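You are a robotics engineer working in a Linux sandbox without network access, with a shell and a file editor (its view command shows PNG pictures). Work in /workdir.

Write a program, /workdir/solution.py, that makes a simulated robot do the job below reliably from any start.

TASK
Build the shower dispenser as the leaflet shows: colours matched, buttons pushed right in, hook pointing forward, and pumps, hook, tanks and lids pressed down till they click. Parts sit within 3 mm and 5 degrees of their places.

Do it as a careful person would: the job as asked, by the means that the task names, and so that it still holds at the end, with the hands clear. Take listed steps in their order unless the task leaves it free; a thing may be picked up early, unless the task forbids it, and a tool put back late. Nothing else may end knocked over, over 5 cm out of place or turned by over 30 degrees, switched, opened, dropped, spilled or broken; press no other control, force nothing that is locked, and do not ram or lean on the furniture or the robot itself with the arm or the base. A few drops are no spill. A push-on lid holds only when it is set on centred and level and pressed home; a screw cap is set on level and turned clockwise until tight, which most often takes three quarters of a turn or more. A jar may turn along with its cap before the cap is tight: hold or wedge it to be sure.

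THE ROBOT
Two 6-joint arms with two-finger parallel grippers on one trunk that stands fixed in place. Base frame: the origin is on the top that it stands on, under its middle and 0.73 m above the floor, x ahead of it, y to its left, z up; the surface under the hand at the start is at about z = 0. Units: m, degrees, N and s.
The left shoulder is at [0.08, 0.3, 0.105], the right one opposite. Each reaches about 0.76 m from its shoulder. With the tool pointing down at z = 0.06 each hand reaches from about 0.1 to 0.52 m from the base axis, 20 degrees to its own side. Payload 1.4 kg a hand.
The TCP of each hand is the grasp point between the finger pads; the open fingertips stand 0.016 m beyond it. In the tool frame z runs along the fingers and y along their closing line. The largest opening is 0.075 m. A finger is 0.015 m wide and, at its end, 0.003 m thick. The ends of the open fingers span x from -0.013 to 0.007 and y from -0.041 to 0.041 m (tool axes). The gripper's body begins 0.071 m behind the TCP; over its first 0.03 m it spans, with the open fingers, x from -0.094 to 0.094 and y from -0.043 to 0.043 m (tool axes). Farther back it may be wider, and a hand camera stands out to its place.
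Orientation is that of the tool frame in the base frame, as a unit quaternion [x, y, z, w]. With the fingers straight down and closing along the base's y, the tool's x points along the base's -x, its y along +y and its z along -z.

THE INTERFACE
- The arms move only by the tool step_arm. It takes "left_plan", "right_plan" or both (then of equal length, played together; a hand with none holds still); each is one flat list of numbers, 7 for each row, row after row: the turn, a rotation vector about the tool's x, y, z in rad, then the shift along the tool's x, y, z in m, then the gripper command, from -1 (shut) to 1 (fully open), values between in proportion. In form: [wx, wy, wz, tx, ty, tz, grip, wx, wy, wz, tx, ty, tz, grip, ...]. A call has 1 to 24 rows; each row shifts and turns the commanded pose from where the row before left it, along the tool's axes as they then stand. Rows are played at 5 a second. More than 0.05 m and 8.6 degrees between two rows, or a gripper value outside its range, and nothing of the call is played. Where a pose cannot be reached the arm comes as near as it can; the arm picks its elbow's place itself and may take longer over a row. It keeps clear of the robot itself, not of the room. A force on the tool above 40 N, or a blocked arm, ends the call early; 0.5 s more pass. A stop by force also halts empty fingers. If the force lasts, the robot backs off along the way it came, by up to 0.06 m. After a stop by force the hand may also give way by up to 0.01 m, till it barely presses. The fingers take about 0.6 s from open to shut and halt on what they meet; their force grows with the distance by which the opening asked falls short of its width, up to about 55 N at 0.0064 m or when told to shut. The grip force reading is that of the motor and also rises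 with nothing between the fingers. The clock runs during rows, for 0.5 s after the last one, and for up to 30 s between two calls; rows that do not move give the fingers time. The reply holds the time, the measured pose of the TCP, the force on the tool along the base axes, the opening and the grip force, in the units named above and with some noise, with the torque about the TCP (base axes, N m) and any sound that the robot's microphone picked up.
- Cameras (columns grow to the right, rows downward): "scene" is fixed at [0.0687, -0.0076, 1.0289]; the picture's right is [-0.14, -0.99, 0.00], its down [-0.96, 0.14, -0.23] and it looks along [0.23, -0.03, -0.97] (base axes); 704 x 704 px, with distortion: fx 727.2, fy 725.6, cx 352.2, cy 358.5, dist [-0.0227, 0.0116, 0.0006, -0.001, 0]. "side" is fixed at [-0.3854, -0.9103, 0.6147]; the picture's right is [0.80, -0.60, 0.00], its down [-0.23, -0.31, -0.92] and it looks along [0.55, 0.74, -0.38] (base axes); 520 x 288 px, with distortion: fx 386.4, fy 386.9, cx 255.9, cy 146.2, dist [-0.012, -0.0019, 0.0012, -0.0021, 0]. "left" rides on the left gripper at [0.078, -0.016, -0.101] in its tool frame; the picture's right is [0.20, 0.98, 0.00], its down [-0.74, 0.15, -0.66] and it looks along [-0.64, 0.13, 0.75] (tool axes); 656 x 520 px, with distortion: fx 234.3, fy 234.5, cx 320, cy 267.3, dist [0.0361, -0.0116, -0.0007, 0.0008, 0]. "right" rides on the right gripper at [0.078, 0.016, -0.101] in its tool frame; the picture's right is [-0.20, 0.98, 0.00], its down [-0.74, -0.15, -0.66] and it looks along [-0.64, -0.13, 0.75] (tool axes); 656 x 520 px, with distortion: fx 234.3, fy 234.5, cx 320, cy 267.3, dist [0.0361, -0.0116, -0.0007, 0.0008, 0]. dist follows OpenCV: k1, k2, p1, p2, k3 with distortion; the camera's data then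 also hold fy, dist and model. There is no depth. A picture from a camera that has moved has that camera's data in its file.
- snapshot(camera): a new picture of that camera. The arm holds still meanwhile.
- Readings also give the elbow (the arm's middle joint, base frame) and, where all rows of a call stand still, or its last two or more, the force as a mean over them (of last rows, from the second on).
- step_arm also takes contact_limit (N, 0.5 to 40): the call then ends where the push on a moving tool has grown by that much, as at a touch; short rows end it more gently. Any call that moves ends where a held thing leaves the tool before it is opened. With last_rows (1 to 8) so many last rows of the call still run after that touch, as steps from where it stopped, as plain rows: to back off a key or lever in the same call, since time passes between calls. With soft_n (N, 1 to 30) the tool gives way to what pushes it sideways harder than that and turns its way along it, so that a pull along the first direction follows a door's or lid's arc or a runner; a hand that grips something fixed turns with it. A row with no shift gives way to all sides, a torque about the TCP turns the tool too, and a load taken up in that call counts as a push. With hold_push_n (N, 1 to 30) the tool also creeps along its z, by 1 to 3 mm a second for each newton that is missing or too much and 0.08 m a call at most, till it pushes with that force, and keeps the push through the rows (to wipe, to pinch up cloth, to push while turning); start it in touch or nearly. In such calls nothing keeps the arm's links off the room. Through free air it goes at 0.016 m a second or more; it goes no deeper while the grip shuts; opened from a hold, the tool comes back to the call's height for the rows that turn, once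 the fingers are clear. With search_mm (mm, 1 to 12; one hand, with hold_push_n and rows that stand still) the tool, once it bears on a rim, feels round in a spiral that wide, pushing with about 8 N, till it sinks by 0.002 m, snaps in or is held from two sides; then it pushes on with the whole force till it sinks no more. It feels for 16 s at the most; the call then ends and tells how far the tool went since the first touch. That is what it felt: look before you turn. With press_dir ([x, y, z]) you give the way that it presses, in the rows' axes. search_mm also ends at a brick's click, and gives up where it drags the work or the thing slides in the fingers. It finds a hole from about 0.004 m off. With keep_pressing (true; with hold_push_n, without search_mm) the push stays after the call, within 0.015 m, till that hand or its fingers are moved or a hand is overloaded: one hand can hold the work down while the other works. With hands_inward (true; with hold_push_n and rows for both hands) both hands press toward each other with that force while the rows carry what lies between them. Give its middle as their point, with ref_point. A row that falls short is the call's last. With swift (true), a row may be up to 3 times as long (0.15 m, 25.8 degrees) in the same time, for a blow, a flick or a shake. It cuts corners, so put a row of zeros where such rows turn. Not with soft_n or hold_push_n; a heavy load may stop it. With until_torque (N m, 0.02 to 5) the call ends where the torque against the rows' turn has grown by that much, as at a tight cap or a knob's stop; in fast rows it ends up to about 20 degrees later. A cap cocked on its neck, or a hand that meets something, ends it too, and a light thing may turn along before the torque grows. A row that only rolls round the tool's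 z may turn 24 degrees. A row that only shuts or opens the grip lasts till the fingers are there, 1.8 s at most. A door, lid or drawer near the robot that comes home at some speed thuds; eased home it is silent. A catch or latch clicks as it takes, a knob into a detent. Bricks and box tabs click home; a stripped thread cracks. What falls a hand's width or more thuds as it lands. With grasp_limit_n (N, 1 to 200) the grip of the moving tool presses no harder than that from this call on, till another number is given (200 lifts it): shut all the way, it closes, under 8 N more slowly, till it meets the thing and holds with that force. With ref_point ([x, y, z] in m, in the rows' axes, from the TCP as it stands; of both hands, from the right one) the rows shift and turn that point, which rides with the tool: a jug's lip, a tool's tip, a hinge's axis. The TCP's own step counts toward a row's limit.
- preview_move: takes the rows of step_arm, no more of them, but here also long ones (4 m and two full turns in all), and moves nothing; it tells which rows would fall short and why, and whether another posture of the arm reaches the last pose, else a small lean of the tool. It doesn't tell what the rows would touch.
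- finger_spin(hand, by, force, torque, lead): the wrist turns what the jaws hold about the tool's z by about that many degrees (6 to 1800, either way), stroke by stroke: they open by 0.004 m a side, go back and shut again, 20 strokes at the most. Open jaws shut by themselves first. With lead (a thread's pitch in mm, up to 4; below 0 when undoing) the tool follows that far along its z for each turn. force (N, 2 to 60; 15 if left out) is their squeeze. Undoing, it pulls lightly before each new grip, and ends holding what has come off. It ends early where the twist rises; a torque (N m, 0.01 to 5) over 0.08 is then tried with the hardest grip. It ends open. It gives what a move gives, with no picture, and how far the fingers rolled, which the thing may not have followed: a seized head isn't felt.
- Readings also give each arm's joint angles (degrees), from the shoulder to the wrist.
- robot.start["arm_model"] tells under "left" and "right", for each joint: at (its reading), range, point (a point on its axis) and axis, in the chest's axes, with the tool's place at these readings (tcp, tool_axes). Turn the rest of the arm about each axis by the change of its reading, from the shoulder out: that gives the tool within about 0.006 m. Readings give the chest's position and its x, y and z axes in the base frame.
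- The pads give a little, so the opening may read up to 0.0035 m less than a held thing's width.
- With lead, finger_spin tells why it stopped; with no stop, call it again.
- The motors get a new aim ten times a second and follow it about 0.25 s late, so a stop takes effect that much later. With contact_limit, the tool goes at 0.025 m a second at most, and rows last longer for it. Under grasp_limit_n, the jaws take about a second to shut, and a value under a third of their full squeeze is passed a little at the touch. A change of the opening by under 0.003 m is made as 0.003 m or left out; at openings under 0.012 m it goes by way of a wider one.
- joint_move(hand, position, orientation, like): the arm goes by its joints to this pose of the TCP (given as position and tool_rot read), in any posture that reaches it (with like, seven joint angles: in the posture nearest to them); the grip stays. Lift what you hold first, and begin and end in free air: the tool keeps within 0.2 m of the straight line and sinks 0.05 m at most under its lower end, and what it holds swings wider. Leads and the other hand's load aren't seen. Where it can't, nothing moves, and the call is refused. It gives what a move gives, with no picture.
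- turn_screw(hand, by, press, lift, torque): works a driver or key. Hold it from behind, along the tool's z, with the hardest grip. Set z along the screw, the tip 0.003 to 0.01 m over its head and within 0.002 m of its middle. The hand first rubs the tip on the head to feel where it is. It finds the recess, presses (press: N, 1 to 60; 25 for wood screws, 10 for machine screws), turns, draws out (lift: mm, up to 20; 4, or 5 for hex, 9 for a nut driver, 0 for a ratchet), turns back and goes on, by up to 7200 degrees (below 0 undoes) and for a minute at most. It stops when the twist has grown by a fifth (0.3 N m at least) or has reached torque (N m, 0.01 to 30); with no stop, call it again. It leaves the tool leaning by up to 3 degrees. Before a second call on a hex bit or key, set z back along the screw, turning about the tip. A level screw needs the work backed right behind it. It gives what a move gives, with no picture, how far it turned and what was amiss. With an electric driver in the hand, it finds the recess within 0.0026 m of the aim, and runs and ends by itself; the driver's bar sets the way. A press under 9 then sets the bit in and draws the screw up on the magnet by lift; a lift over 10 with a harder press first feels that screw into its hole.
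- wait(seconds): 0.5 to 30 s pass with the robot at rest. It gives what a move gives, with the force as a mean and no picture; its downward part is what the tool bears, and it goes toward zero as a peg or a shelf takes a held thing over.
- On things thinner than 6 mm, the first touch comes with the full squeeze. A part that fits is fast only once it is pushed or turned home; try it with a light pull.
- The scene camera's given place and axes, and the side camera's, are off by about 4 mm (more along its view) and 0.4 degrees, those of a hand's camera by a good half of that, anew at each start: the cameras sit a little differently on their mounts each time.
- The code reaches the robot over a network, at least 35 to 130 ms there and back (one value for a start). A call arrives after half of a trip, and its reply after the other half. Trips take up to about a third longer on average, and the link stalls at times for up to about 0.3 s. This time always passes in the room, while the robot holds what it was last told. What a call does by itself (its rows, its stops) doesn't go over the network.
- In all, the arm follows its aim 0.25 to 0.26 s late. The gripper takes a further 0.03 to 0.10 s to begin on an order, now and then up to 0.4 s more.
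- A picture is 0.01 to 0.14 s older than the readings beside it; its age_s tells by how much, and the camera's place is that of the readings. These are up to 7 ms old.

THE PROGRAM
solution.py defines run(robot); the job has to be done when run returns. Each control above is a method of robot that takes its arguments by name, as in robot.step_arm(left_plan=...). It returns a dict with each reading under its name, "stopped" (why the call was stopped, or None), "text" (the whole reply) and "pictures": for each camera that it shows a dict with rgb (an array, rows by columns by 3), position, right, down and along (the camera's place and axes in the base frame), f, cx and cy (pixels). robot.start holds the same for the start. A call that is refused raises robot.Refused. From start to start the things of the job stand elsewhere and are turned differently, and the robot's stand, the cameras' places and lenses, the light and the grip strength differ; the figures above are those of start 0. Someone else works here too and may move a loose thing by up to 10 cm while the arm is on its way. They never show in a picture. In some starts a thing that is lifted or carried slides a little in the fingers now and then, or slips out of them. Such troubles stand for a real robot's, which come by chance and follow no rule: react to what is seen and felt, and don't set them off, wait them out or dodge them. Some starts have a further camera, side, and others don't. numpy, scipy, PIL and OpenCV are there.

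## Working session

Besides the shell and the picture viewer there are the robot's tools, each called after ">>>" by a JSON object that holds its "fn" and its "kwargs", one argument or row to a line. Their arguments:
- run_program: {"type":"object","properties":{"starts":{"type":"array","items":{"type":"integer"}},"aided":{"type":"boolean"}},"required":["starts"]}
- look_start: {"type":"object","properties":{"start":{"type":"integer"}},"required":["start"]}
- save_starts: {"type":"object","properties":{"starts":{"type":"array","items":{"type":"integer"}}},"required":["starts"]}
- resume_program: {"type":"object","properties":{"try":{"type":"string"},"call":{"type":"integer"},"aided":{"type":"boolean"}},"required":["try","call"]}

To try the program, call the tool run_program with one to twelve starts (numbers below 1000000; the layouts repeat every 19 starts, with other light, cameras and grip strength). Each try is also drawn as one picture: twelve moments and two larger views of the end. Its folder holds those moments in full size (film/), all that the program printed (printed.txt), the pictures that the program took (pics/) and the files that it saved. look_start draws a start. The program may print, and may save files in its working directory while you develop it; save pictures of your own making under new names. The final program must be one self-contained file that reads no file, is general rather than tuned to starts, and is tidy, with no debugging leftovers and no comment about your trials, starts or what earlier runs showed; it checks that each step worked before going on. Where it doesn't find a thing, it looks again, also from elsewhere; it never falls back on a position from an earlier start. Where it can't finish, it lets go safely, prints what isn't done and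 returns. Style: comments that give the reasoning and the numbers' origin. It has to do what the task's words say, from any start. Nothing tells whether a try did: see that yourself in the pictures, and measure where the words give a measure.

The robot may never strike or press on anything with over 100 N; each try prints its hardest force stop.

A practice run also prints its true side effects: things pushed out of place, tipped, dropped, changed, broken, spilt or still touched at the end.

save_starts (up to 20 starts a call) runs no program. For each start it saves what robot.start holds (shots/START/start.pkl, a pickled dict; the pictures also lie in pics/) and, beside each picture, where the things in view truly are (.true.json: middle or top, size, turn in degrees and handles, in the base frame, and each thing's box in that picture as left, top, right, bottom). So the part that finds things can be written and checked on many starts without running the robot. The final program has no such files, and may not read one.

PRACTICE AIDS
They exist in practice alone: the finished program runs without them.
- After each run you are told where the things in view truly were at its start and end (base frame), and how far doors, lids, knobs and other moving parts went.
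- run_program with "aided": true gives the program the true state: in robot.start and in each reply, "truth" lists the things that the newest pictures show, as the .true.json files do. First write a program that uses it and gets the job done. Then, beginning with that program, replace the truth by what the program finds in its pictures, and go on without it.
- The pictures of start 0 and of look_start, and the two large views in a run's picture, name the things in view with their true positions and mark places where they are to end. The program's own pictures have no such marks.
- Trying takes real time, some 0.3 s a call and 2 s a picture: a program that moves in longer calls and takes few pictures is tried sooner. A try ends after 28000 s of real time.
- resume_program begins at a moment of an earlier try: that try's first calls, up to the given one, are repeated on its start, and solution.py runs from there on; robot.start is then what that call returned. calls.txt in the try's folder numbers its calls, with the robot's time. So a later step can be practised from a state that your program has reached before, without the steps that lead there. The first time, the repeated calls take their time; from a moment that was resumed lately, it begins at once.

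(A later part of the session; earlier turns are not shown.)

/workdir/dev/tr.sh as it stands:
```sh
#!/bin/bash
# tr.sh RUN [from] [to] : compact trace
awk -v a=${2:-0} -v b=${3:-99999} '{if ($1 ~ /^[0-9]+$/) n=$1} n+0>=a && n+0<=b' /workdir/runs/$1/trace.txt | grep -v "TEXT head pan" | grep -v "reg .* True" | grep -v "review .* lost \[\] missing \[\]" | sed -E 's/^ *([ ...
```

```bash
cd /workdir; cat src/g_arm.py
```

```text
# --------------------------------------------------------------------------
# Driving an arm whose joints have friction and whose readings are off.
# --------------------------------------------------------------------------

READY = np.array([0, -10, 75, 75, 0, 0]) * DEG
PLAY = np.array([0.25, 0.6, 0.5, 0.6, 0.55, 0.38]) * DEG  # friction stops a joint so far short
BACKLASH = np.array([0.17, 0, 0, 0, 0, 0]) * DEG          # the base trails its motor by this
# What the readings may be off by: each joint, the base's place, and each joint
# once more for the part that changes with the posture.
ERRORS = np.r_[np.array([2, 2, 2, 3, 3, 4]) * DEG, np.array([9, 9, 3]) * MM, np.full(6, 0.25 * DEG)]
SQUEEZE = 60  # N; in a lighter grip the parts swivel at a touch
UPPER_ARM_BOXES = [box([-46, -46, -30], [46, 46, 0]), box([-34, -28, 0], [34, 28, 264])]


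class Trouble(Exception):
    """A step went wrong: the job looks again and plans anew."""


class Arm:
    """Joint angles q are those of the readings; poses are true ones, in the bench's frame."""

    def __init__(self, robot, hand):
        self.robot, self.hand = robot, hand
        self.stand = np.array([0.06, 0.3 * SIDE[hand], 0.105])
        self.parked = READY + [100 * DEG * SIDE[hand], 0, 0, 0, 0, 0]
        self.clicks = self.pops = 0      # of catches, heard as they took and as they let go
        self.shunned = np.zeros((0, 6))  # postures that it failed to reach
        self.take(robot.start)
        self.mount = inverse(forward(self.stand, self.q)) @ given_pose(robot.start["pictures"][hand])
        self.errors, self.doubt, self.seen_at = np.zeros(15), np.diag(ERRORS ** 2), self.q
        self.aim, self.wanted = self.q.copy(), self.q.copy()  # as commanded, and as meant
        self.way, self.play, self.sag = np.zeros(6), PLAY.copy(), np.zeros(6)
        self.opening, self.neighbour = FULL_GAP, []  # the latter: boxes round the other arm, parked
        # What it holds, how wide that is, the tool's pose in that part's frame, and where it took it.
        self.part = self.width = self.grasp = self.taken_at = None
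        self.unseen = self.landings = 0  # looks in a row that missed that part; tries to set it down

    # ----- Where it is

    def take(self, reply):
        def read(name):
            return reply[f"{self.hand}_{name}"]
        turn = Rotation.from_quat(read("tool_rot")).as_matrix()
        self.q = solve(self.stand, rigid(turn, read("position")))
        self.gap, self.force = read("finger_gap"), np.array(read("wrist_force"))
        heard = reply["text"].partition("heard:")[2]
        self.clicks += "snap" in heard or "click" in heard
        self.pops += "pop" in heard

    @property
    def base(self):
        return self.stand + self.errors[6:9]

    @property
    def offset(self):
        return self.errors[:6] + self.errors[9:]

    def tool(self):
        return forward(self.base, self.q + self.offset - BACKLASH * self.way)

    def solve(self, poses):
        return solve(self.base, poses) - self.offset

    def is_parked(self):
        return abs(self.wanted - self.parked).max() < DEG

    def load(self):
        """The balls of what it holds, in the tool frame."""
        if self.part is None:
            return NO_LOAD
        balls = self.part.kind.balls
        return np.c_[carry(inverse(self.grasp), balls[:, :3]), balls[:, 3]]

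    def gaps(self, q, gap, boxes, load=NO_LOAD):
        """Between the arm, with a load, and each box; last, its own upper arm."""
        load = np.vstack([load, [*self.mount[:3, 3], CAMERA_RADIUS]])
        points, radii = arm_balls(self.base, q + self.offset, gap, load)
        front = len(HAND_BALLS) + len(load)
        upper = links(self.base, q + self.offset)[0]
        own = box_gaps(carry(inverse(upper), points[..., :front, :]), radii[:front], UPPER_ARM_BOXES)
        return np.concatenate([box_gaps(points, radii, boxes), own.min(-1, keepdims=True)], -1)

    def outline(self, q):
        """Boxes round this arm, for the other one to keep clear of."""
        upper, fore, _, tool = links(self.base, q + self.offset)
        return [box([-50, -50, -40], [50, 50, 310], upper), box([-50, -50, 0], [50, 50, 330], fore),
                box([-100, -60, -210], [100, 60, 20], tool)]

    # ----- Learning its errors (a Kalman filter)

    def slopes(self):
        """The tool's twist for a change of each error."""
        joints = jacobian(self.q + self.offset)
        return np.hstack([joints, np.vstack([np.zeros((3, 3)), self.tool()[:3, :3].T]), joints])

    def uncertainty(self):
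        """Of the tool's pose. What was learnt of another posture fades within some 25 degrees."""
        keep = np.r_[np.ones(9), np.full(6, np.exp(-length(self.q - self.seen_at) / (25 * DEG)))]
        self.errors, self.seen_at = self.errors * keep, self.q
        self.doubt = self.doubt * np.outer(keep, keep) + np.diag((1 - keep ** 2) * ERRORS ** 2)
        return np.sqrt(np.diag(self.slopes() @ self.doubt @ self.slopes().T))

    def learn(self, tool, weight):
        """Take in where a picture puts the tool."""
        # Edge samples err alike, so the fit is half as sure as it reckons.
        noise = 4 * np.linalg.inv(weight + np.diag(spread(20, 100) ** -2.0)) + np.diag(spread(0.03, 0.1) ** 2)
        before = self.errors
        for _ in range(3):
            slopes = self.slopes()
            gain = self.doubt @ slopes.T @ np.linalg.inv(slopes @ self.doubt @ slopes.T + noise)
            miss = untwist(inverse(self.tool()) @ tool) + slopes @ (self.errors - before)
            self.errors = before + gain @ miss
        self.doubt = self.doubt - gain @ slopes @ self.doubt

    # ----- Moving

    def send(self, aims, **options):
        """Play commanded joint angles as rows."""
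        chain = [self.aim]
        for aim in aims:  # rows may be 0.05 m and 8.6 degrees long
            far, turn = apart(forward(self.stand, chain[-1]), forward(self.stand, aim))
            chain += list(np.linspace(chain[-1], aim, int(max(far / 0.046, turn / (8 * DEG))) + 2)[1:])
        poses = forward(self.stand, chain)
        rows = np.c_[untwist(inverse(poses[:-1]) @ poses[1:]),
                     np.full(len(chain) - 1, 2 * self.opening / FULL_GAP - 1)]
        for first in range(0, len(rows), 24):
            plan = {f"{self.hand}_plan": rows[first:first + 24].ravel().tolist()}
            reply = self.robot.step_arm(**plan, **options)
            self.take(reply)
            self.aim = chain[min(first + 24, len(rows))]
            if reply["stopped"] or "out of reach" in reply["text"]:
                self.give_up(f"was stopped ({reply['stopped'] or 'out of reach'})")

    def give_up(self, why):
        """Aim where the arm stands. Rows are relative, so only joint_move can make sure of that."""
        if "left the tool" not in why:
            self.shunned = np.vstack([self.shunned, self.wanted])
        self.aim, self.wanted, self.sag = self.q.copy(), self.q.copy(), np.zeros(6)
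        pose = forward(self.stand, self.q)
        with contextlib.suppress(self.robot.Refused):
            self.take(self.robot.joint_move(hand=self.hand, position=pose[:3, 3].tolist(),
                                            orientation=Rotation.from_matrix(pose[:3, :3]).as_quat().tolist()))
        raise Trouble(f"the {self.hand} arm {why}")

    def follow(self, path):
        """Lead each joint by its play, the way it is going, so that it keeps to the path."""
        aims = []
        for q in list(path) + [path[-1]]:
            self.way = np.clip(self.way + (q - self.wanted) / (0.15 * DEG), -1, 1)
            self.wanted = q
            aims.append(q + self.sag + self.way * (self.play + BACKLASH))
        self.send(aims)

    def shortfall(self):
        """Of each joint after a move through free air, from which its play is learnt."""
        miss = self.wanted + BACKLASH * self.way - self.q
        far, turn = apart(*forward(self.stand, [self.q, self.q + miss + self.sag]))
        if far > 18 * MM or turn > 4 * DEG:
            self.give_up("is held up")
        self.play = np.clip(self.play + 0.12 * miss * self.way, PLAY / 2, PLAY * 2.5)
        return miss

    def travel(self, waypoints):
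        """Straight in the joints, halting at each corner, as the arm lags by a row or more."""
        path, self.sag = [], np.zeros(6)
        for a, b in zip([self.wanted, *waypoints], waypoints):
            poses = forward(self.stand, np.linspace(a, b, 11))
            far, turn = apart(poses[:-1], poses[1:])
            count = int(10 * max(far.max() / 0.03, turn.max() / (6.5 * DEG))) + 3
            share = np.linspace(0, 1, count + 1)[1:, None]
            path += list(a + (b - a) * (share + share ** 2 * (3 - 2 * share)) / 2) + [b]
        self.follow(path)
        self.shortfall()

    def aimed(self):
        return forward(self.base, self.wanted + self.offset)

    def line(self, start, goal, step):
        """Joint angles along a straight move of the tool."""
        six = untwist(inverse(start) @ goal)
        count = int(max(length(six[3:]) / step, length(six[:3]) / (3 * DEG))) + 1
        path = self.solve(start @ twist(np.linspace(0, 1, count + 1)[:, None] * six))
        if limit_gap(path).min() < -1.5 * DEG:
            raise Trouble(f"the {self.hand} arm cannot reach along a straight move")
        return path

    def nose_in(self, goal, step):
        """Go straight toward a pose, as far as things let the tool."""
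        self.follow(self.line(self.aimed(), goal, step)[1:])

    def glide(self, goal, step=8 * MM):
        """Go straight to a pose through free air, where friction leaves the tool 1 cm short at most."""
        self.nose_in(goal, step)
        if apart(self.tool(), goal)[0] > 15 * MM:
            self.give_up("is held up")

    def aside(self, goal, axis, point):
        """By how much a point of the tool is beside its place, seen along an axis."""
        return across((carry(self.tool(), point[None]) - carry(goal, point[None]))[0], axis)

    def settle(self, goal, back, axis, point, within):
        """Come to a pose from `back` of it, again and again until a point is well in line.

        A joint at rest sticks and then jumps, so small corrections fail. A run-up that
        takes every joint the same way each time ends within some 0.7 mm, and can be aimed.
        """
        for tries in range(8):
            path = self.line(shift(back) @ goal, goal, 5 * MM)
            last = path[-1] - path[-2]
            way = np.where(abs(last) > 0.1 * DEG, np.sign(last), np.where(self.way < 0, -1, 1))
            lazy = abs(path[-1] - path[0]) < 0.7 * DEG
            start = np.where(lazy, path[-1] - 0.7 * DEG * way, path[0])
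            lead_in = self.line(self.aimed(), shift(back) @ goal, 8 * MM)
            self.follow([*lead_in[1:-1], start, start, *np.where(lazy, path[-1], path)])
            self.sag += self.shortfall() / (1.5 + tries / 2)
            if self.aside(goal, axis, point) < within * (1 + tries / 8):
                break

    def bear(self, goal, way, point, force):
        """Push with a point of the tool, from as far as it has got on its line to a goal.

        A command set deeper would bend the soft wrist and push sideways. Leading each
        joint by its share of the load keeps the tool straight and the force true.
        Returns how far beyond the goal the tool has got.
        """
        def beyond():
            return (self.tool()[:3, 3] - goal[:3, 3]) @ way

        self.wanted = self.line(self.aimed(), shift(way * (beyond() + MM)) @ goal, 1)[-1]
        lead = leads(self.wanted + self.offset, point, force)
        aim = self.wanted + self.sag + lead * min(1, MOST_LEAD / abs(lead).max())
        self.send([*np.linspace(self.aim, aim, 4)[1:], aim, aim])
        return beyond()

    def ease(self):
        """Take the push off where the tool stands."""
        self.wanted, self.sag = self.q.copy(), np.zeros(6)
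        self.send(np.linspace(self.aim, self.wanted, 4)[1:])

    def set_fingers(self, gap):
        """With a limit, even one above their full force, the fingers shut gently."""
        self.opening = np.clip(gap, 0, FULL_GAP)
        self.send([self.aim] * (5 if gap else 8), grasp_limit_n=SQUEEZE)
```

```bash
cd /workdir/dev; ./tr.sh 025_start101 530 815 | grep -v "^[0-9]* *settle\|fingers\|TEXT" | cut -c1-170 | head -150
```

```text
530 DROP green tank [-57 -51 149] up[-0 -0.01 1]
533 TROUBLE the right arm was stopped (the held thing left the tool) 
533 ADVANCE ['blue tank', 'green tank']
536 pick blue tank [-133 74 39] up[-1 0 0] cost 3.2 right lean 20 w54 true [-134 74 39] tilt 90 yaw 164.0, est-true [0.6 0.2 -0]
536 pick green tank [-127 -79 39] up[-1 0.01 0] cost 3.7 right lean 40 w54 true [-127 -79 39] tilt 90 yaw -170.0, est-true [0.3 -0.2 -0.1]
536 pick blue tank [-133 74 39] up[-1 0 0] cost 3.2 right lean 20 w54 true [-134 74 39] tilt 90 yaw 164.0, est-true [0.6 0.2 -0]
540 pick blue tank [-133 74 39] up[-1 -0 0] cost 2.6 right lean 20 w54 true [-134 74 39] tilt 90 yaw 164.0, est-true [1.2 0.1 -0.2]
542 glide [-0.63 0.26 0.33] F [0.8 0.2 2]
544 glide [-0.54 -2.46 -7.34] F [0.3 -1.8 -3.2]
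545 hand 0.80/111 [-0.19 0.15 -0.01 -0.17 -0.07 -1.49] gap 53.0
545 true [-135 71 91] tilt 89 yaw 164.0, est-true [1.4 -0.3 0.8]
545 place stage [100 -170 39] up[-1 0 0] lean 20
548 hand 0.59/111 [-0.01 -0.10 -0.10 0.05 0.08 -0.03] gap 53.0
548 true [101 -168 103] tilt 91 yaw 90.0, est-true [-0.1 -0.4 -0.1]
549 glide [-0.9 -0.67 -1.1] F [-0.1 1 2.3]
550 glide [0.21 -1.06 1.48] F [-0.7 2.1 2.4]
552 glide [-0.88 -2.47 -4.2] F [-1.2 0.9 -2.4]
552 pick blue tank [100 -170 39] up[-1 0 0] cost 1.0 left lean 40 w54 true [101 -172 39] tilt 90 yaw 90.0, est-true [-1 2 0]
558 pick blue tank [101 -172 39] up[-1 -0 0] cost 0.4 left lean 40 w54 true [101 -172 39] tilt 90 yaw 90.0, est-true [-0.2 0.1 -0.1]
561 glide [-1.24 0.25 1.25] F [-2 4.8 1.1]
563 glide [-1.16 -0.71 -7.22] F [-1.2 4.9 -2.5]
564 hand 0.59/62 [0.03 -0.29 0.09 0.07 0.10 -0.71] gap 53.0
564 true [100 -172 91] tilt 90 yaw 89.0, est-true [0.4 -0.5 -0.1]
564 place SEAT16 [8 77 110] up[0 0 1] lean 50
567 hand 0.70/61 [0.18 0.36 -0.04 0.07 -0.10 0.14] gap 53.0
567 true [-58 79 152] tilt 1 yaw -180.0, est-true [0.2 -0.4 0.2]
568 glide [-1.25 1.25 -3.54] F [-3.6 0.1 -1.1]
571 hand 0.58/62 [0.13 0.04 -0.49 0.28 -0.11 -0.40] gap 53.0
571 true [7 77 127] tilt 1 yaw 180.0, est-true [-0.3 -0.2 0.5]
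571 gate [0.08 0.74 0.36 -0.83 -0.19 -0.96]
572 glide [0.32 0.25 1.46] F [-1.4 0.1 3.1]
574 hand 0.58/60 [0.01 0.99 -0.21 0.96 -0.41 -0.28] gap 53.0
574 true [7 77 111] tilt 0 yaw 180.0, est-true [1 -0.7 1.2]
574 sink True [0.52 -0.72 2.7]
576 glide [-1.53 -0.07 -0.62] F [1.2 -0.5 -2.6]
576 ADVANCE ['blue tank', 'green tank']
576 push blue tank left cost 1.5 lean 20
579 measure 1.6 0.67/130 [-0.14 -0.11 -0.25 0.13 -0.12 1.60] true [8 77 111] tilt 0 yaw 180.0, est-true [-0.4 -0.1 0.1]
581 glide [-0.39 -0.29 -0.17] F [3.6 -1.4 2.3]
583 glide [-0.68 0.01 1.12] F [-0.5 0.9 -0.2]
584 bear 10 [-0.66 1.06 -0.46] F [-1.5 1.4 8.8] lag 2.1
585 bear 18 [-0.46 2.19 -1.15] F [2.1 -1.2 18.2] lag 3.6
586 bear 25 [-2.58 3.47 -6.21] F [-0.4 0.9 20.1] lag 4.6
587 bear 31 [-2.49 3.47 -6.93] F [4.6 -1.8 34.8] lag 6.5
590 glide [-0.63 -0.35 -0.25] F [-2.1 2 -3.2]
590 HOME blue tank true [7 77 110] tilt 0 yaw 180.0, est-true [0.5 -0 -0.5]
590 ADVANCE ['green tank']
593 pick green tank [-127 -79 39] up[-1 0.01 0] cost 3.7 right lean 40 w54 true [-127 -79 39] tilt 90 yaw -163.0, est-true [0.3 -0.2 -0.1]
593 pick green tank [-127 -79 39] up[-1 0.01 0] cost 3.7 right lean 40 w54 true [-127 -79 39] tilt 90 yaw -163.0, est-true [0.3 -0.2 -0.1]
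596 pick green tank [-127 -80 39] up[-1 -0 0] cost 3.1 right lean 40 w54 true [-127 -79 39] tilt 90 yaw -163.0, est-true [0.2 -0.8 0.4]
598 glide [-0.9 -0.13 0.47] F [1.6 -0.2 2.2]
600 glide [-1.27 -3.29 -4.14] F [1.6 -0.2 -3.1]
601 hand 0.70/61 [0.08 3.11 -0.07 0.38 0.05 0.19] gap 53.0
601 true [-128 -82 96] tilt 89 yaw 89.0, est-true [0.4 -0.7 -1.8]
601 place stage [100 -170 59] up[0 0 1] lean 47
604 hand 0.71/61 [0.00 -0.05 0.01 0.22 -0.11 -0.64] gap 53.0
604 true [102 -175 132] tilt 4 yaw -90.0, est-true [0.1 1 0.1]
605 glide [-0.08 -1.67 -0.64] F [0 -0.7 0.6]
606 glide [-0.02 -0.44 3.32] F [0.6 -1 4.2]
608 glide [-2.1 -1.11 -2.33] F [0.6 0.3 -2.4]
608 pick green tank [100 -170 59] up[0 0 1] cost 0.9 right lean 30 w54 true [100 -174 60] tilt 0 yaw -90.0, est-true [0 4 -0.5]
611 pick green tank [101 -175 59] up[0.01 -0 1] cost 0.3 right lean 30 w54 true [100 -174 60] tilt 0 yaw -90.0, est-true [1.3 -1.1 -1]
614 glide [0.7 0.28 1.3] F [0.1 -0.3 2.6]
616 glide [-2.52 -2.36 -5.17] F [-0.7 -0.5 -3.5]
617 hand 0.64/133 [-0.22 0.24 0.14 -0.66 0.23 -0.92] gap 53.0
617 true [96 -177 103] tilt 1 yaw -90.0, est-true [1.2 -0.3 -0.2]
617 place SEAT16 [7 -51 110] up[0 0 1] lean 30
619 hand 0.69/132 [0.15 0.10 0.12 -0.07 -0.18 0.29] gap 53.0
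619 true [-58 -54 149] tilt 1 yaw -1.0, est-true [0.3 -0.8 -0.4]
620 glide [-1.76 -3.04 -2.55] F [-3.5 -2.7 -3.2]
623 hand 0.68/133 [0.28 0.11 0.01 -0.09 0.08 0.31] gap 53.0
623 true [7 -51 129] tilt 0 yaw 0.0, est-true [0 -0.6 0.3]
623 gate [0.08 -0.28 -0.14 -0.49 -0.59 0.76]
624 glide [0.31 0.4 1.63] F [2.3 3.8 2.6]
626 hand 0.73/111 [-0.09 0.12 0.06 -0.03 -0.06 0.09] gap 53.0
626 true [8 -50 111] tilt 0 yaw 0.0, est-true [-0.1 -0.5 -0.3]
626 sink True [0.43 0.55 1.25]
628 glide [-1.26 -2.67 -1.25] F [-3.7 -4.5 -3.2]
628 ADVANCE ['green tank']
628 push green tank right cost 2.3 lean 20
630 measure 1.8 0.65/132 [0.44 -0.04 0.35 0.18 0.14 1.75] true [8 -50 111] tilt 0 yaw 0.0, est-true [-0.3 -0.9 0.3]
632 glide [-1.22 -0.16 0.36] F [4.7 4.5 4.1]
634 glide [-1.12 -0.56 2.12] F [1.8 1.7 1]
635 bear 10 [-0.63 -2.08 -0.39] F [0.8 1.9 8.7] lag 3.0
636 bear 18 [-0.89 -2.98 -2.2] F [-0.3 1.5 17.8] lag 5.1
637 bear 25 [-1.52 -5.38 -6.15] F [0.9 0.8 23.2] lag 6.6
638 bear 31 [-2.46 -5.47 -10.38] F [2.9 2.4 31] lag 7.8
641 glide [-1.66 -2.66 -1.07] F [-4.1 -4.3 -3.3]
641 HOME green tank true [7 -51 110] tilt 0 yaw 0.0, est-true [0.5 0 -0.5]
641 ADVANCE ['blue lid', 'pink lid', 'green lid']
644 pick blue lid [-29 341 21] up[0 -0 1] cost 1.7 left lean 30 w54 true [-30 342 21] tilt 0 yaw 87.0, est-true [1.3 -1.2 0.1]
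644 pick pink lid [92 -263 21] up[0 0 1] cost 1.5 right lean 40 w54 true [91 -262 21] tilt 0 yaw 93.0, est-true [0.7 -0.7 -0.1]
644 pick green lid [5 -262 21] up[0 -0 1] cost 1.3 right lean 30 w54 true [4 -262 21] tilt 0 yaw -90.0, est-true [1.4 -0.5 0.1]
644 pick green lid [5 -262 21] up[0 -0 1] cost 1.3 right lean 30 w54 true [4 -262 21] tilt 0 yaw -90.0, est-true [1.4 -0.5 0.1]
647 pick green lid [5 -263 21] up[-0 -0 1] cost 0.7 right lean 30 w54 true [4 -262 21] tilt 0 yaw -90.0, est-true [0.7 -0.6 0.2]
649 glide [-0.43 -0.55 -0.51] F [0.2 -0.3 1.5]
651 glide [-3.19 -0.2 0.53] F [1.4 -0.5 -2.3]
652 hand 0.81/44 [-0.05 0.14 0.08 -0.32 0.16 0.27] gap 53.0
652 true [2 -262 59] tilt 0 yaw -90.0, est-true [0.4 -0.3 -0.4]
652 place SEAT4 [7 -51 162] up[0 0 1] lean 30
656 hand 0.88/44 [-0.08 -1.03 -0.10 0.65 -0.05 -0.48] gap 53.0
656 true [3 -55 184] tilt 1 yaw -180.0, est-true [0.7 0.1 0.8]
659 hand 0.90/44 [0.09 -0.02 -0.12 -0.66 -0.02 0.58] gap 53.0
659 true [7 -50 167] tilt 1 yaw -180.0, est-true [-0.1 -0.4 -0.3]
659 gate [-0.09 -0.03 0.40 -0.64 0.63 -2.28]
660 glide [-0.58 0.21 0.42] F [0.5 0.4 2.1]
662 hand 0.87/44 [-0.02 -0.11 0.02 -0.01 -0.04 0.02] gap 53.0
662 true [7 -51 162] tilt 1 yaw -180.0, est-true [-0.1 -0.2 0.6]
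662 sink True [-0.57 -0.18 0.59]
664 glide [-0.46 -1.8 -0.88] F [0.7 -4.5 -3.5]
664 ADVANCE ['blue lid', 'pink lid', 'green lid']
664 push green lid right cost 2.3 lean 25
667 measure 0.6 0.91/37 [-0.14 0.08 -0.10 0.23 0.17 0.59] true [7 -51 161] tilt 0 yaw 180.0, est-true [0.7 0.2 -0.4]
669 glide [-0.63 -0.63 2.08] F [1.6 1.7 1]
670 bear 10 [-0.36 -1.79 -0.11] F [-6 -3.7 5] lag 3.1
671 bear 18 [-0.99 -2.22 -1.7] F [-0.9 -0.3 16] lag 4.9
672 bear 25 [-2.24 -3.51 -6] F [0.3 1.9 25.1] lag 6.3
674 glide [-1.28 -1.3 -0.53] F [-3.2 -3.3 -3]
674 HOME green lid true [7 -51 160] tilt 0 yaw 180.0, est-true [0.5 0 0]
674 ADVANCE ['blue lid', 'pink lid']
677 pick blue lid [-29 341 21] up[0 -0 1] cost 1.7 left lean 30 w54 true [-30 342 21] tilt 0 yaw 87.0, est-true [1.3 -1.2 0.1]
677 pick pink lid [91 -263 21] up[-0 -0 1] cost 2.2 right lean 30 w54 true [91 -262 21] tilt 0 yaw 93.0, est-true [0.4 -0.6 0.1]
677 pick blue lid [-29 341 21] up[0 -0 1] cost 1.7 left lean 30 w54 true [-30 342 21] tilt 0 yaw 87.0, est-true [1.3 -1.2 0.1]
680 pick blue lid [-30 342 21] up[-0 -0 1] cost 1.1 left lean 30 w54 true [-30 342 21] tilt 0 yaw 87.0, est-true [0.5 0.2 0.1]
682 glide [-0.76 0.63 0.98] F [0 -0.6 3.3]
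684 glide [-1.15 0.05 -0.02] F [-0.1 -0.3 -3.1]
685 hand 0.88/44 [-0.11 0.00 -0.07 0.92 0.04 -1.25] gap 53.0
685 true [-30 341 58] tilt 0 yaw 87.0, est-true [0.4 0.4 0.4]
685 place SEAT4 [8 77 162] up[0 0 1] lean 30
688 hand 0.90/44 [-0.15 0.09 0.10 0.03 0.00 -0.06] gap 53.0
688 true [5 80 188] tilt 1 yaw -90.0, est-true [0.6 -0.2 0.2]
690 hand 0.91/44 [-0.07 -0.19 0.27 0.07 -0.00 0.00] gap 53.0
690 true [7 77 169] tilt 0 yaw -90.0, est-true [0.4 0.2 0.1]
690 gate [0.17 -0.17 0.08 -0.11 0.19 0.07]
691 glide [-0.1 0.15 2.18] F [0.7 1.1 0.6]
692 bear 4 [-0.28 1.72 -1.16] F [-0.2 -0.9 2.8] lag 2.2
694 hand 0.88/44 [0.03 0.23 -0.02 -0.10 -0.04 0.00] gap 53.0
694 true [7 78 162] tilt 0 yaw -90.0, est-true [0.3 -0.3 -0.4]
694 sink True [-0.16 0.71 -0.43]
696 glide [-1.08 0.2 -1.04] F [-2.7 -0.5 -3]
696 ADVANCE ['blue lid', 'pink lid']
696 push blue lid left cost 1.3 lean 20
699 measure 1.1 0.90/43 [0.76 -0.71 0.57 -0.03 0.04 1.10] true [7 77 161] tilt 0 yaw -90.0, est-true [0.5 0 0.1]
701 glide [0.4 -0.64 2.05] F [2.8 -1.6 4.6]
702 bear 10 [0.08 0.11 0.37] F [-2.2 1.2 6.6] lag 2.1
703 bear 18 [-0.48 0.33 -0.32] F [-0.2 -0.1 16.9] lag 4.1
704 bear 25 [-1.84 1.02 -4.96] F [0.7 -1.9 23.4] lag 5.2
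705 bear 31 [-2.36 0.94 -7] F [0 -0.9 29.6] lag 6.3
707 glide [-0.56 1.22 -0.25] F [-1.5 2.3 -2.2]
707 HOME blue lid true [7 77 160] tilt 0 yaw -90.0, est-true [0.5 -0 0]
```

```bash
cd /workdir/dev; ./tr.sh 025_start101 707 830 | grep -v "^[0-9]* *settle\|fingers\|TEXT" | cut -c1-170 | head -90; grep -n "pink tank" ../runs/025_start101/trace.txt | cut -c1-170 | tail
```

```text
707 glide [-0.56 1.22 -0.25] F [-1.5 2.3 -2.2]
707 HOME blue lid true [7 77 160] tilt 0 yaw -90.0, est-true [0.5 -0 0]
707 ADVANCE ['pink lid']
710 pick pink lid [91 -263 21] up[-0 -0 1] cost 2.2 right lean 30 w54 true [91 -262 21] tilt 0 yaw 93.0, est-true [0.4 -0.6 0.1]
710 pick pink lid [91 -263 21] up[-0 -0 1] cost 2.2 right lean 30 w54 true [91 -262 21] tilt 0 yaw 93.0, est-true [0.4 -0.6 0.1]
713 pick pink lid [92 -263 21] up[-0 0 1] cost 1.6 right lean 30 w54 true [91 -262 21] tilt 0 yaw 93.0, est-true [0.8 -0.9 -0.4]
716 glide [0.07 0.32 -0.45] F [0.2 -1.1 2.7]
718 glide [-2.11 -0.44 0.63] F [0 -0.1 -3.6]
719 hand 0.66/47 [-0.21 -21.99 0.25 -1.63 -0.21 -4.31] gap 53.0
719 true [89 -262 58] tilt 0 yaw 93.0, est-true [1.6 -1.3 4.4]
719 place stage [0 -200 21] up[0 0 1] lean 8
721 hand 0.71/52 [0.16 18.68 -0.30 2.86 0.30 5.58] gap 53.0
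721 true [-4 -201 56] tilt 22 yaw 60.0, est-true [0.1 -0.7 -1.1]
721 place SEAT4 [8 13 162] up[0 0 1] lean 27
724 hand 0.79/52 [0.05 0.56 -0.01 -0.11 0.06 -0.31] gap 53.0
724 true [4 10 187] tilt 4 yaw -180.0, est-true [0.3 -0.3 -0.5]
727 hand 0.83/52 [-0.06 0.06 -0.12 -0.05 0.09 -0.07] gap 53.0
727 true [8 14 169] tilt 3 yaw 180.0, est-true [-0.1 -0.9 -0.5]
727 gate [-0.23 0.35 -0.03 0.35 0.09 -0.53]
728 glide [-0.26 -0.14 2.73] F [-0.5 -1.5 -1.7]
729 bear 4 [0.97 -0.84 1.77] F [-0.7 -1 2.7] lag 1.8
731 hand 0.90/50 [-0.15 2.35 -0.16 -0.52 0.00 -0.62] gap 53.0
731 true [8 13 166] tilt 2 yaw 180.0, est-true [-0.3 -0.6 -0.3]
731 sink False [0.2 -0.57 3.67]
732 glide [-1.15 -0.87 0.04] F [3.5 4.8 2.4]
735 hand 0.86/50 [0.02 -0.29 0.11 -0.14 -0.09 0.11] gap 53.0
735 true [8 13 169] tilt 1 yaw 180.0, est-true [-0.2 -0.6 -0.6]
735 gate [0.01 -0.01 -0.16 0.32 -0.63 -0.57]
736 glide [-0.11 0.17 3.25] F [3.6 4.8 4.4]
737 bear 4 [-0.64 -0.2 1.96] F [-1.9 -2.6 0.3] lag 1.9
739 hand 0.83/37 [0.02 -0.09 -0.13 0.05 0.00 0.03] gap 53.0
739 true [7 13 165] tilt 0 yaw 180.0, est-true [0.6 -0.1 0.1]
739 sink False [0.09 -0.11 3.15]
740 glide [-1.48 -2.02 -0.62] F [-1 -3.2 -2.3]
744 hand 0.86/50 [-0.05 0.17 0.08 0.02 0.01 -0.16] gap 53.0
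744 true [7 14 168] tilt 1 yaw 180.0, est-true [0.5 -0.1 0.2]
744 gate [-0.20 0.12 -0.12 0.11 0.03 -0.83]
745 glide [-0.53 -0.46 3.31] F [4.4 4.2 5]
746 bear 4 [0.44 -1.12 2.15] F [-1.8 -2.6 0.5] lag 2.2
747 bear 7 [1.03 -1.9 1.54] F [0.3 0.1 6.3] lag 3.0
749 hand 0.83/50 [-0.08 -0.27 0.06 -0.14 0.00 0.16] gap 53.0
749 true [7 14 165] tilt 0 yaw 180.0, est-true [0.5 -0.6 0.4]
749 sink False [-0.01 0.41 3.39]
750 glide [-2.67 -2.16 -1.3] F [-4 -3.8 -3.2]
753 hand 0.88/50 [0.07 0.08 0.04 -0.03 -0.02 0.12] gap 53.0
753 true [8 12 168] tilt 1 yaw 179.0, est-true [0 -0.6 0.1]
755 hand 0.84/50 [0.09 0.10 -0.16 -0.04 -0.04 0.01] gap 53.0
755 true [6 13 168] tilt 1 yaw 180.0, est-true [0.1 -0.6 0.1]
755 gate [-0.14 -0.08 0.11 -0.60 0.43 -0.95]
756 glide [0.69 1.18 3.27] F [4.1 4.6 3.1]
757 bear 4 [-0.68 1.63 2] F [-1 -1.1 1.4] lag 2.3
759 hand 0.87/42 [0.01 -0.10 -0.09 0.05 0.08 0.03] gap 53.0
759 true [7 13 165] tilt 0 yaw 180.0, est-true [0.3 0.1 0.1]
759 sink False [-0.17 0.15 3.15]
760 glide [-0.75 -2.62 -1.35] F [-3.4 -5.2 -4.8]
762 hand 0.77/52 [0.10 -1.74 0.17 0.84 0.10 0.10] gap 53.0
762 true [6 15 169] tilt 1 yaw 180.0, est-true [0.5 -0.7 -0.4]
765 hand 0.77/52 [-0.17 -0.11 0.05 0.03 -0.03 0.01] gap 53.0
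765 true [9 14 170] tilt 3 yaw -180.0, est-true [0.2 -0.4 -0.7]
765 gate [0.08 0.38 0.30 0.15 0.42 0.28]
766 glide [-0.2 0.83 3.72] F [1.7 -1 -0.4]
767 bear 4 [0.99 0.02 2.59] F [-2.1 -1.8 0.9] lag 2.3
768 bear 7 [0.98 -0.26 2.08] F [0.8 1.2 6.2] lag 3.0
769 bear 10 [1.06 -0.73 1.68] F [-1.9 -3.7 6.3] lag 4.0
771 hand 0.79/52 [-0.10 -0.08 0.07 -0.08 -0.07 0.08] gap 53.0
771 true [9 15 167] tilt 1 yaw 180.0, est-true [-0.4 -0.1 -1]
771 sink False [1.1 1.88 3.95]
772 glide [-2.7 -2.49 -0.83] F [-3.3 -4.9 -3.7]
775 hand 0.80/52 [0.03 0.01 -0.06 0.05 0.06 -0.03] gap 53.0
775 true [6 15 169] tilt 3 yaw 180.0, est-true [0.2 -1.1 -0.3]
775 gate [-0.14 0.06 -0.13 0.23 -0.19 -0.25]
776 glide [0.54 0.77 4.38] F [4.5 4.3 5.6]
777 bear 4 [2.17 -0.38 3.2] F [-1.2 -2.7 0] lag 2.2
778 bear 7 [1.31 -0.11 2.6] F [-0.3 0.9 7.3] lag 3.1
779 bear 10 [1.8 -0.71 2.11] F [1.7 2.2 12.6] lag 4.3
781 hand 0.82/52 [0.00 -0.02 0.01 -0.05 -0.01 0.05] gap 53.0
781 true [7 16 167] tilt 2 yaw 180.0, est-true [-0.3 -1 -0.9]
781 sink False [-0.83 2 4.13]
782 glide [-2.65 -1.83 -1.43] F [-3.4 -4 -3.3]
784 hand 0.88/50 [0.08 1.97 -0.01 -0.62 -0.04 -0.49] gap 53.0
784 true [9 11 169] tilt 3 yaw 179.0, est-true [-0 -0.6 0.1]
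786 hand 0.87/50 [-0.01 -0.08 -0.02 -0.06 -0.02 0.12] gap 53.0
786 true [7 12 169] tilt 0 yaw 180.0, est-true [0.5 -0.8 -0.4]
786 gate [0.43 -0.18 -0.03 -0.45 0.23 -0.45]
787 glide [-0.8 0.02 3.53] F [4.3 2.7 3.5]
788 bear 4 [0.33 -0.9 2.72] F [-2.1 -3.2 0.5] lag 2.1
789 bear 7 [0.56 -1.44 2.22] F [0.1 -0.2 5.6] lag 3.2
790 bear 10 [0.26 -1.91 1.51] F [-0.8 0.5 9] lag 4.4
792 hand 0.85/35 [0.08 0.24 -0.09 -0.15 0.00 0.21] gap 53.0
792 true [7 11 166] tilt 0 yaw 180.0, est-true [0.2 0.1 -0.3]
534: 448 1089.0 ADVANCE ['blue tank', 'pink tank', 'green tank']
537: 451 1097.2  pick pink tank [ 77. 302.  39.] up[-1. -0.  0.] cost 1.8 left lean 40 w54 0.0s true [ 76. 301.  39.] tilt 90 yaw 96.0, est-true [ 0.8  1.2 -0.2]
539: 451 1097.2  pick pink tank [ 77. 302.  39.] up[-1. -0.  0.] cost 1.8 left lean 40 w54 0.0s true [ 76. 301.  39.] tilt 90 yaw 96.0, est-true [ 0.8  1.2 -0.2]
542: 454 1105.6  pick pink tank [ 76. 301.  39.] up[-1.  0. -0.] cost 1.3 left lean 40 w54 0.0s true [ 76. 301.  39.] tilt 90 yaw 96.0, est-true [0.4 0.1 0.2]
568: 473 1145.2 ADVANCE ['blue tank', 'pink tank', 'green tank']
569: 473 1145.2  push pink tank left cost 1.4 lean 20 0.0s
581: 486 1173.4 HOME pink tank true [  7.  13. 110.] tilt 0 yaw 177.0, est-true [ 0.5  0.  -0.5]
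```

```bash
cd /workdir/dev; ./tr.sh 025_start101 454 487 | cut -c1-170; grep -h "HOME .* tank" ../runs/02[0-5]_*/trace.txt | sed -E 's/.*tilt ([0-9]+) yaw (-?[0-9.]+),.*/\1 \2/' | awk '{y=$2; while(y>45)y-=90; while(y<-45)y+=90; print $1,y}' | sort | uniq -c
```

```text
454 pick pink tank [76 301 39] up[-1 0 -0] cost 1.3 left lean 40 w54 true [76 301 39] tilt 90 yaw 96.0, est-true [0.4 0.1 0.2]
456 settle x2 0.4 [0.02 -0.02 0.20 -0.77 -0.13 -0.38]
457 glide [0.01 0.11 -0.43] F [0.2 -0.1 1.8]
458 fingers 0.0 -> 53.0 53.6
459 glide [-0.28 -0.78 -4.69] F [-0.3 0.4 -2]
460 hand 0.64/63 [-0.16 3.40 -0.04 1.56 -0.03 1.46] gap 53.0
460 true [76 301 95] tilt 90 yaw 34.0, est-true [-0.3 -0.7 -1.3]
460 place SEAT16 [8 13 110] up[0 0 1] lean 47
463 hand 0.57/63 [-0.16 0.70 0.23 1.99 0.02 -0.71] gap 53.0
463 true [-63 14 150] tilt 3 yaw -180.0, est-true [3.3 -0.3 1]
464 glide [-2.15 -0.22 -2.81] F [-0.3 -3.8 0.8]
466 settle x2 0.5 [0.01 -0.33 0.36 -1.31 -0.01 1.04]
467 hand 0.66/63 [0.06 -0.74 -0.15 -2.01 -0.04 0.62] gap 53.0
467 true [5 13 126] tilt 4 yaw -180.0, est-true [1.7 0.2 -0.3]
467 gate [0.33 0.94 -0.15 -0.84 0.15 -2.77]
468 glide [2.25 0.17 3.37] F [-0.9 -0.7 2.3]
469 bear 4 [1.39 -0.23 1.56] F [2.2 0.5 2] lag 3.8
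471 hand 0.67/63 [0.00 -0.06 -0.07 -0.02 0.07 0.04] gap 53.0
471 true [8 14 113] tilt 2 yaw -179.0, est-true [2.5 -0.1 -0.7]
471 sink True [3 0.93 2.84]
472 fingers 61.0 -> 61.2 0.1
473 glide [-0.62 0.37 -2.6] F [0.4 0 -2.3]
473 ADVANCE ['blue tank', 'pink tank', 'green tank']
473 push pink tank left cost 1.4 lean 20
476 measure 1.6 0.52/127 [0.10 -0.09 -3.82 -0.19 -0.07 1.58] true [7 13 111] tilt 0 yaw 176.0, est-true [0.3 -0.1 0.1]
478 settle x2 0.3 [-0.32 0.23 -0.09 0.07 0.17 -0.07]
479 glide [0.2 -0.04 -0.23] F [1.4 -3.7 1.9]
480 fingers 0.0 -> 54.1 55.0
481 glide [0.01 0.26 0.95] F [2.5 -4.1 3.2]
482 bear 10 [-1.74 -0.14 -1.16] F [1.5 -0.5 10.4] lag 2.0
483 TEXT heard: snap
483 bear 18 [-1.84 -0.49 -2.56] F [0 -1 20.2] lag 3.6
485 fingers 61.0 -> 61.2 0.1
486 glide [-0.82 -0.28 -1.28] F [-2.7 3.3 -2.7]
486 HOME pink tank true [7 13 110] tilt 0 yaw 177.0, est-true [0.5 0 -0.5]
486 ADVANCE ['blue tank', 'green tank']
     13 0 -1
      1 0 -2
      1 0 -3
    105 0 0
      7 0 0.0
     16 0 1
      2 0 2
      1 2 0
```

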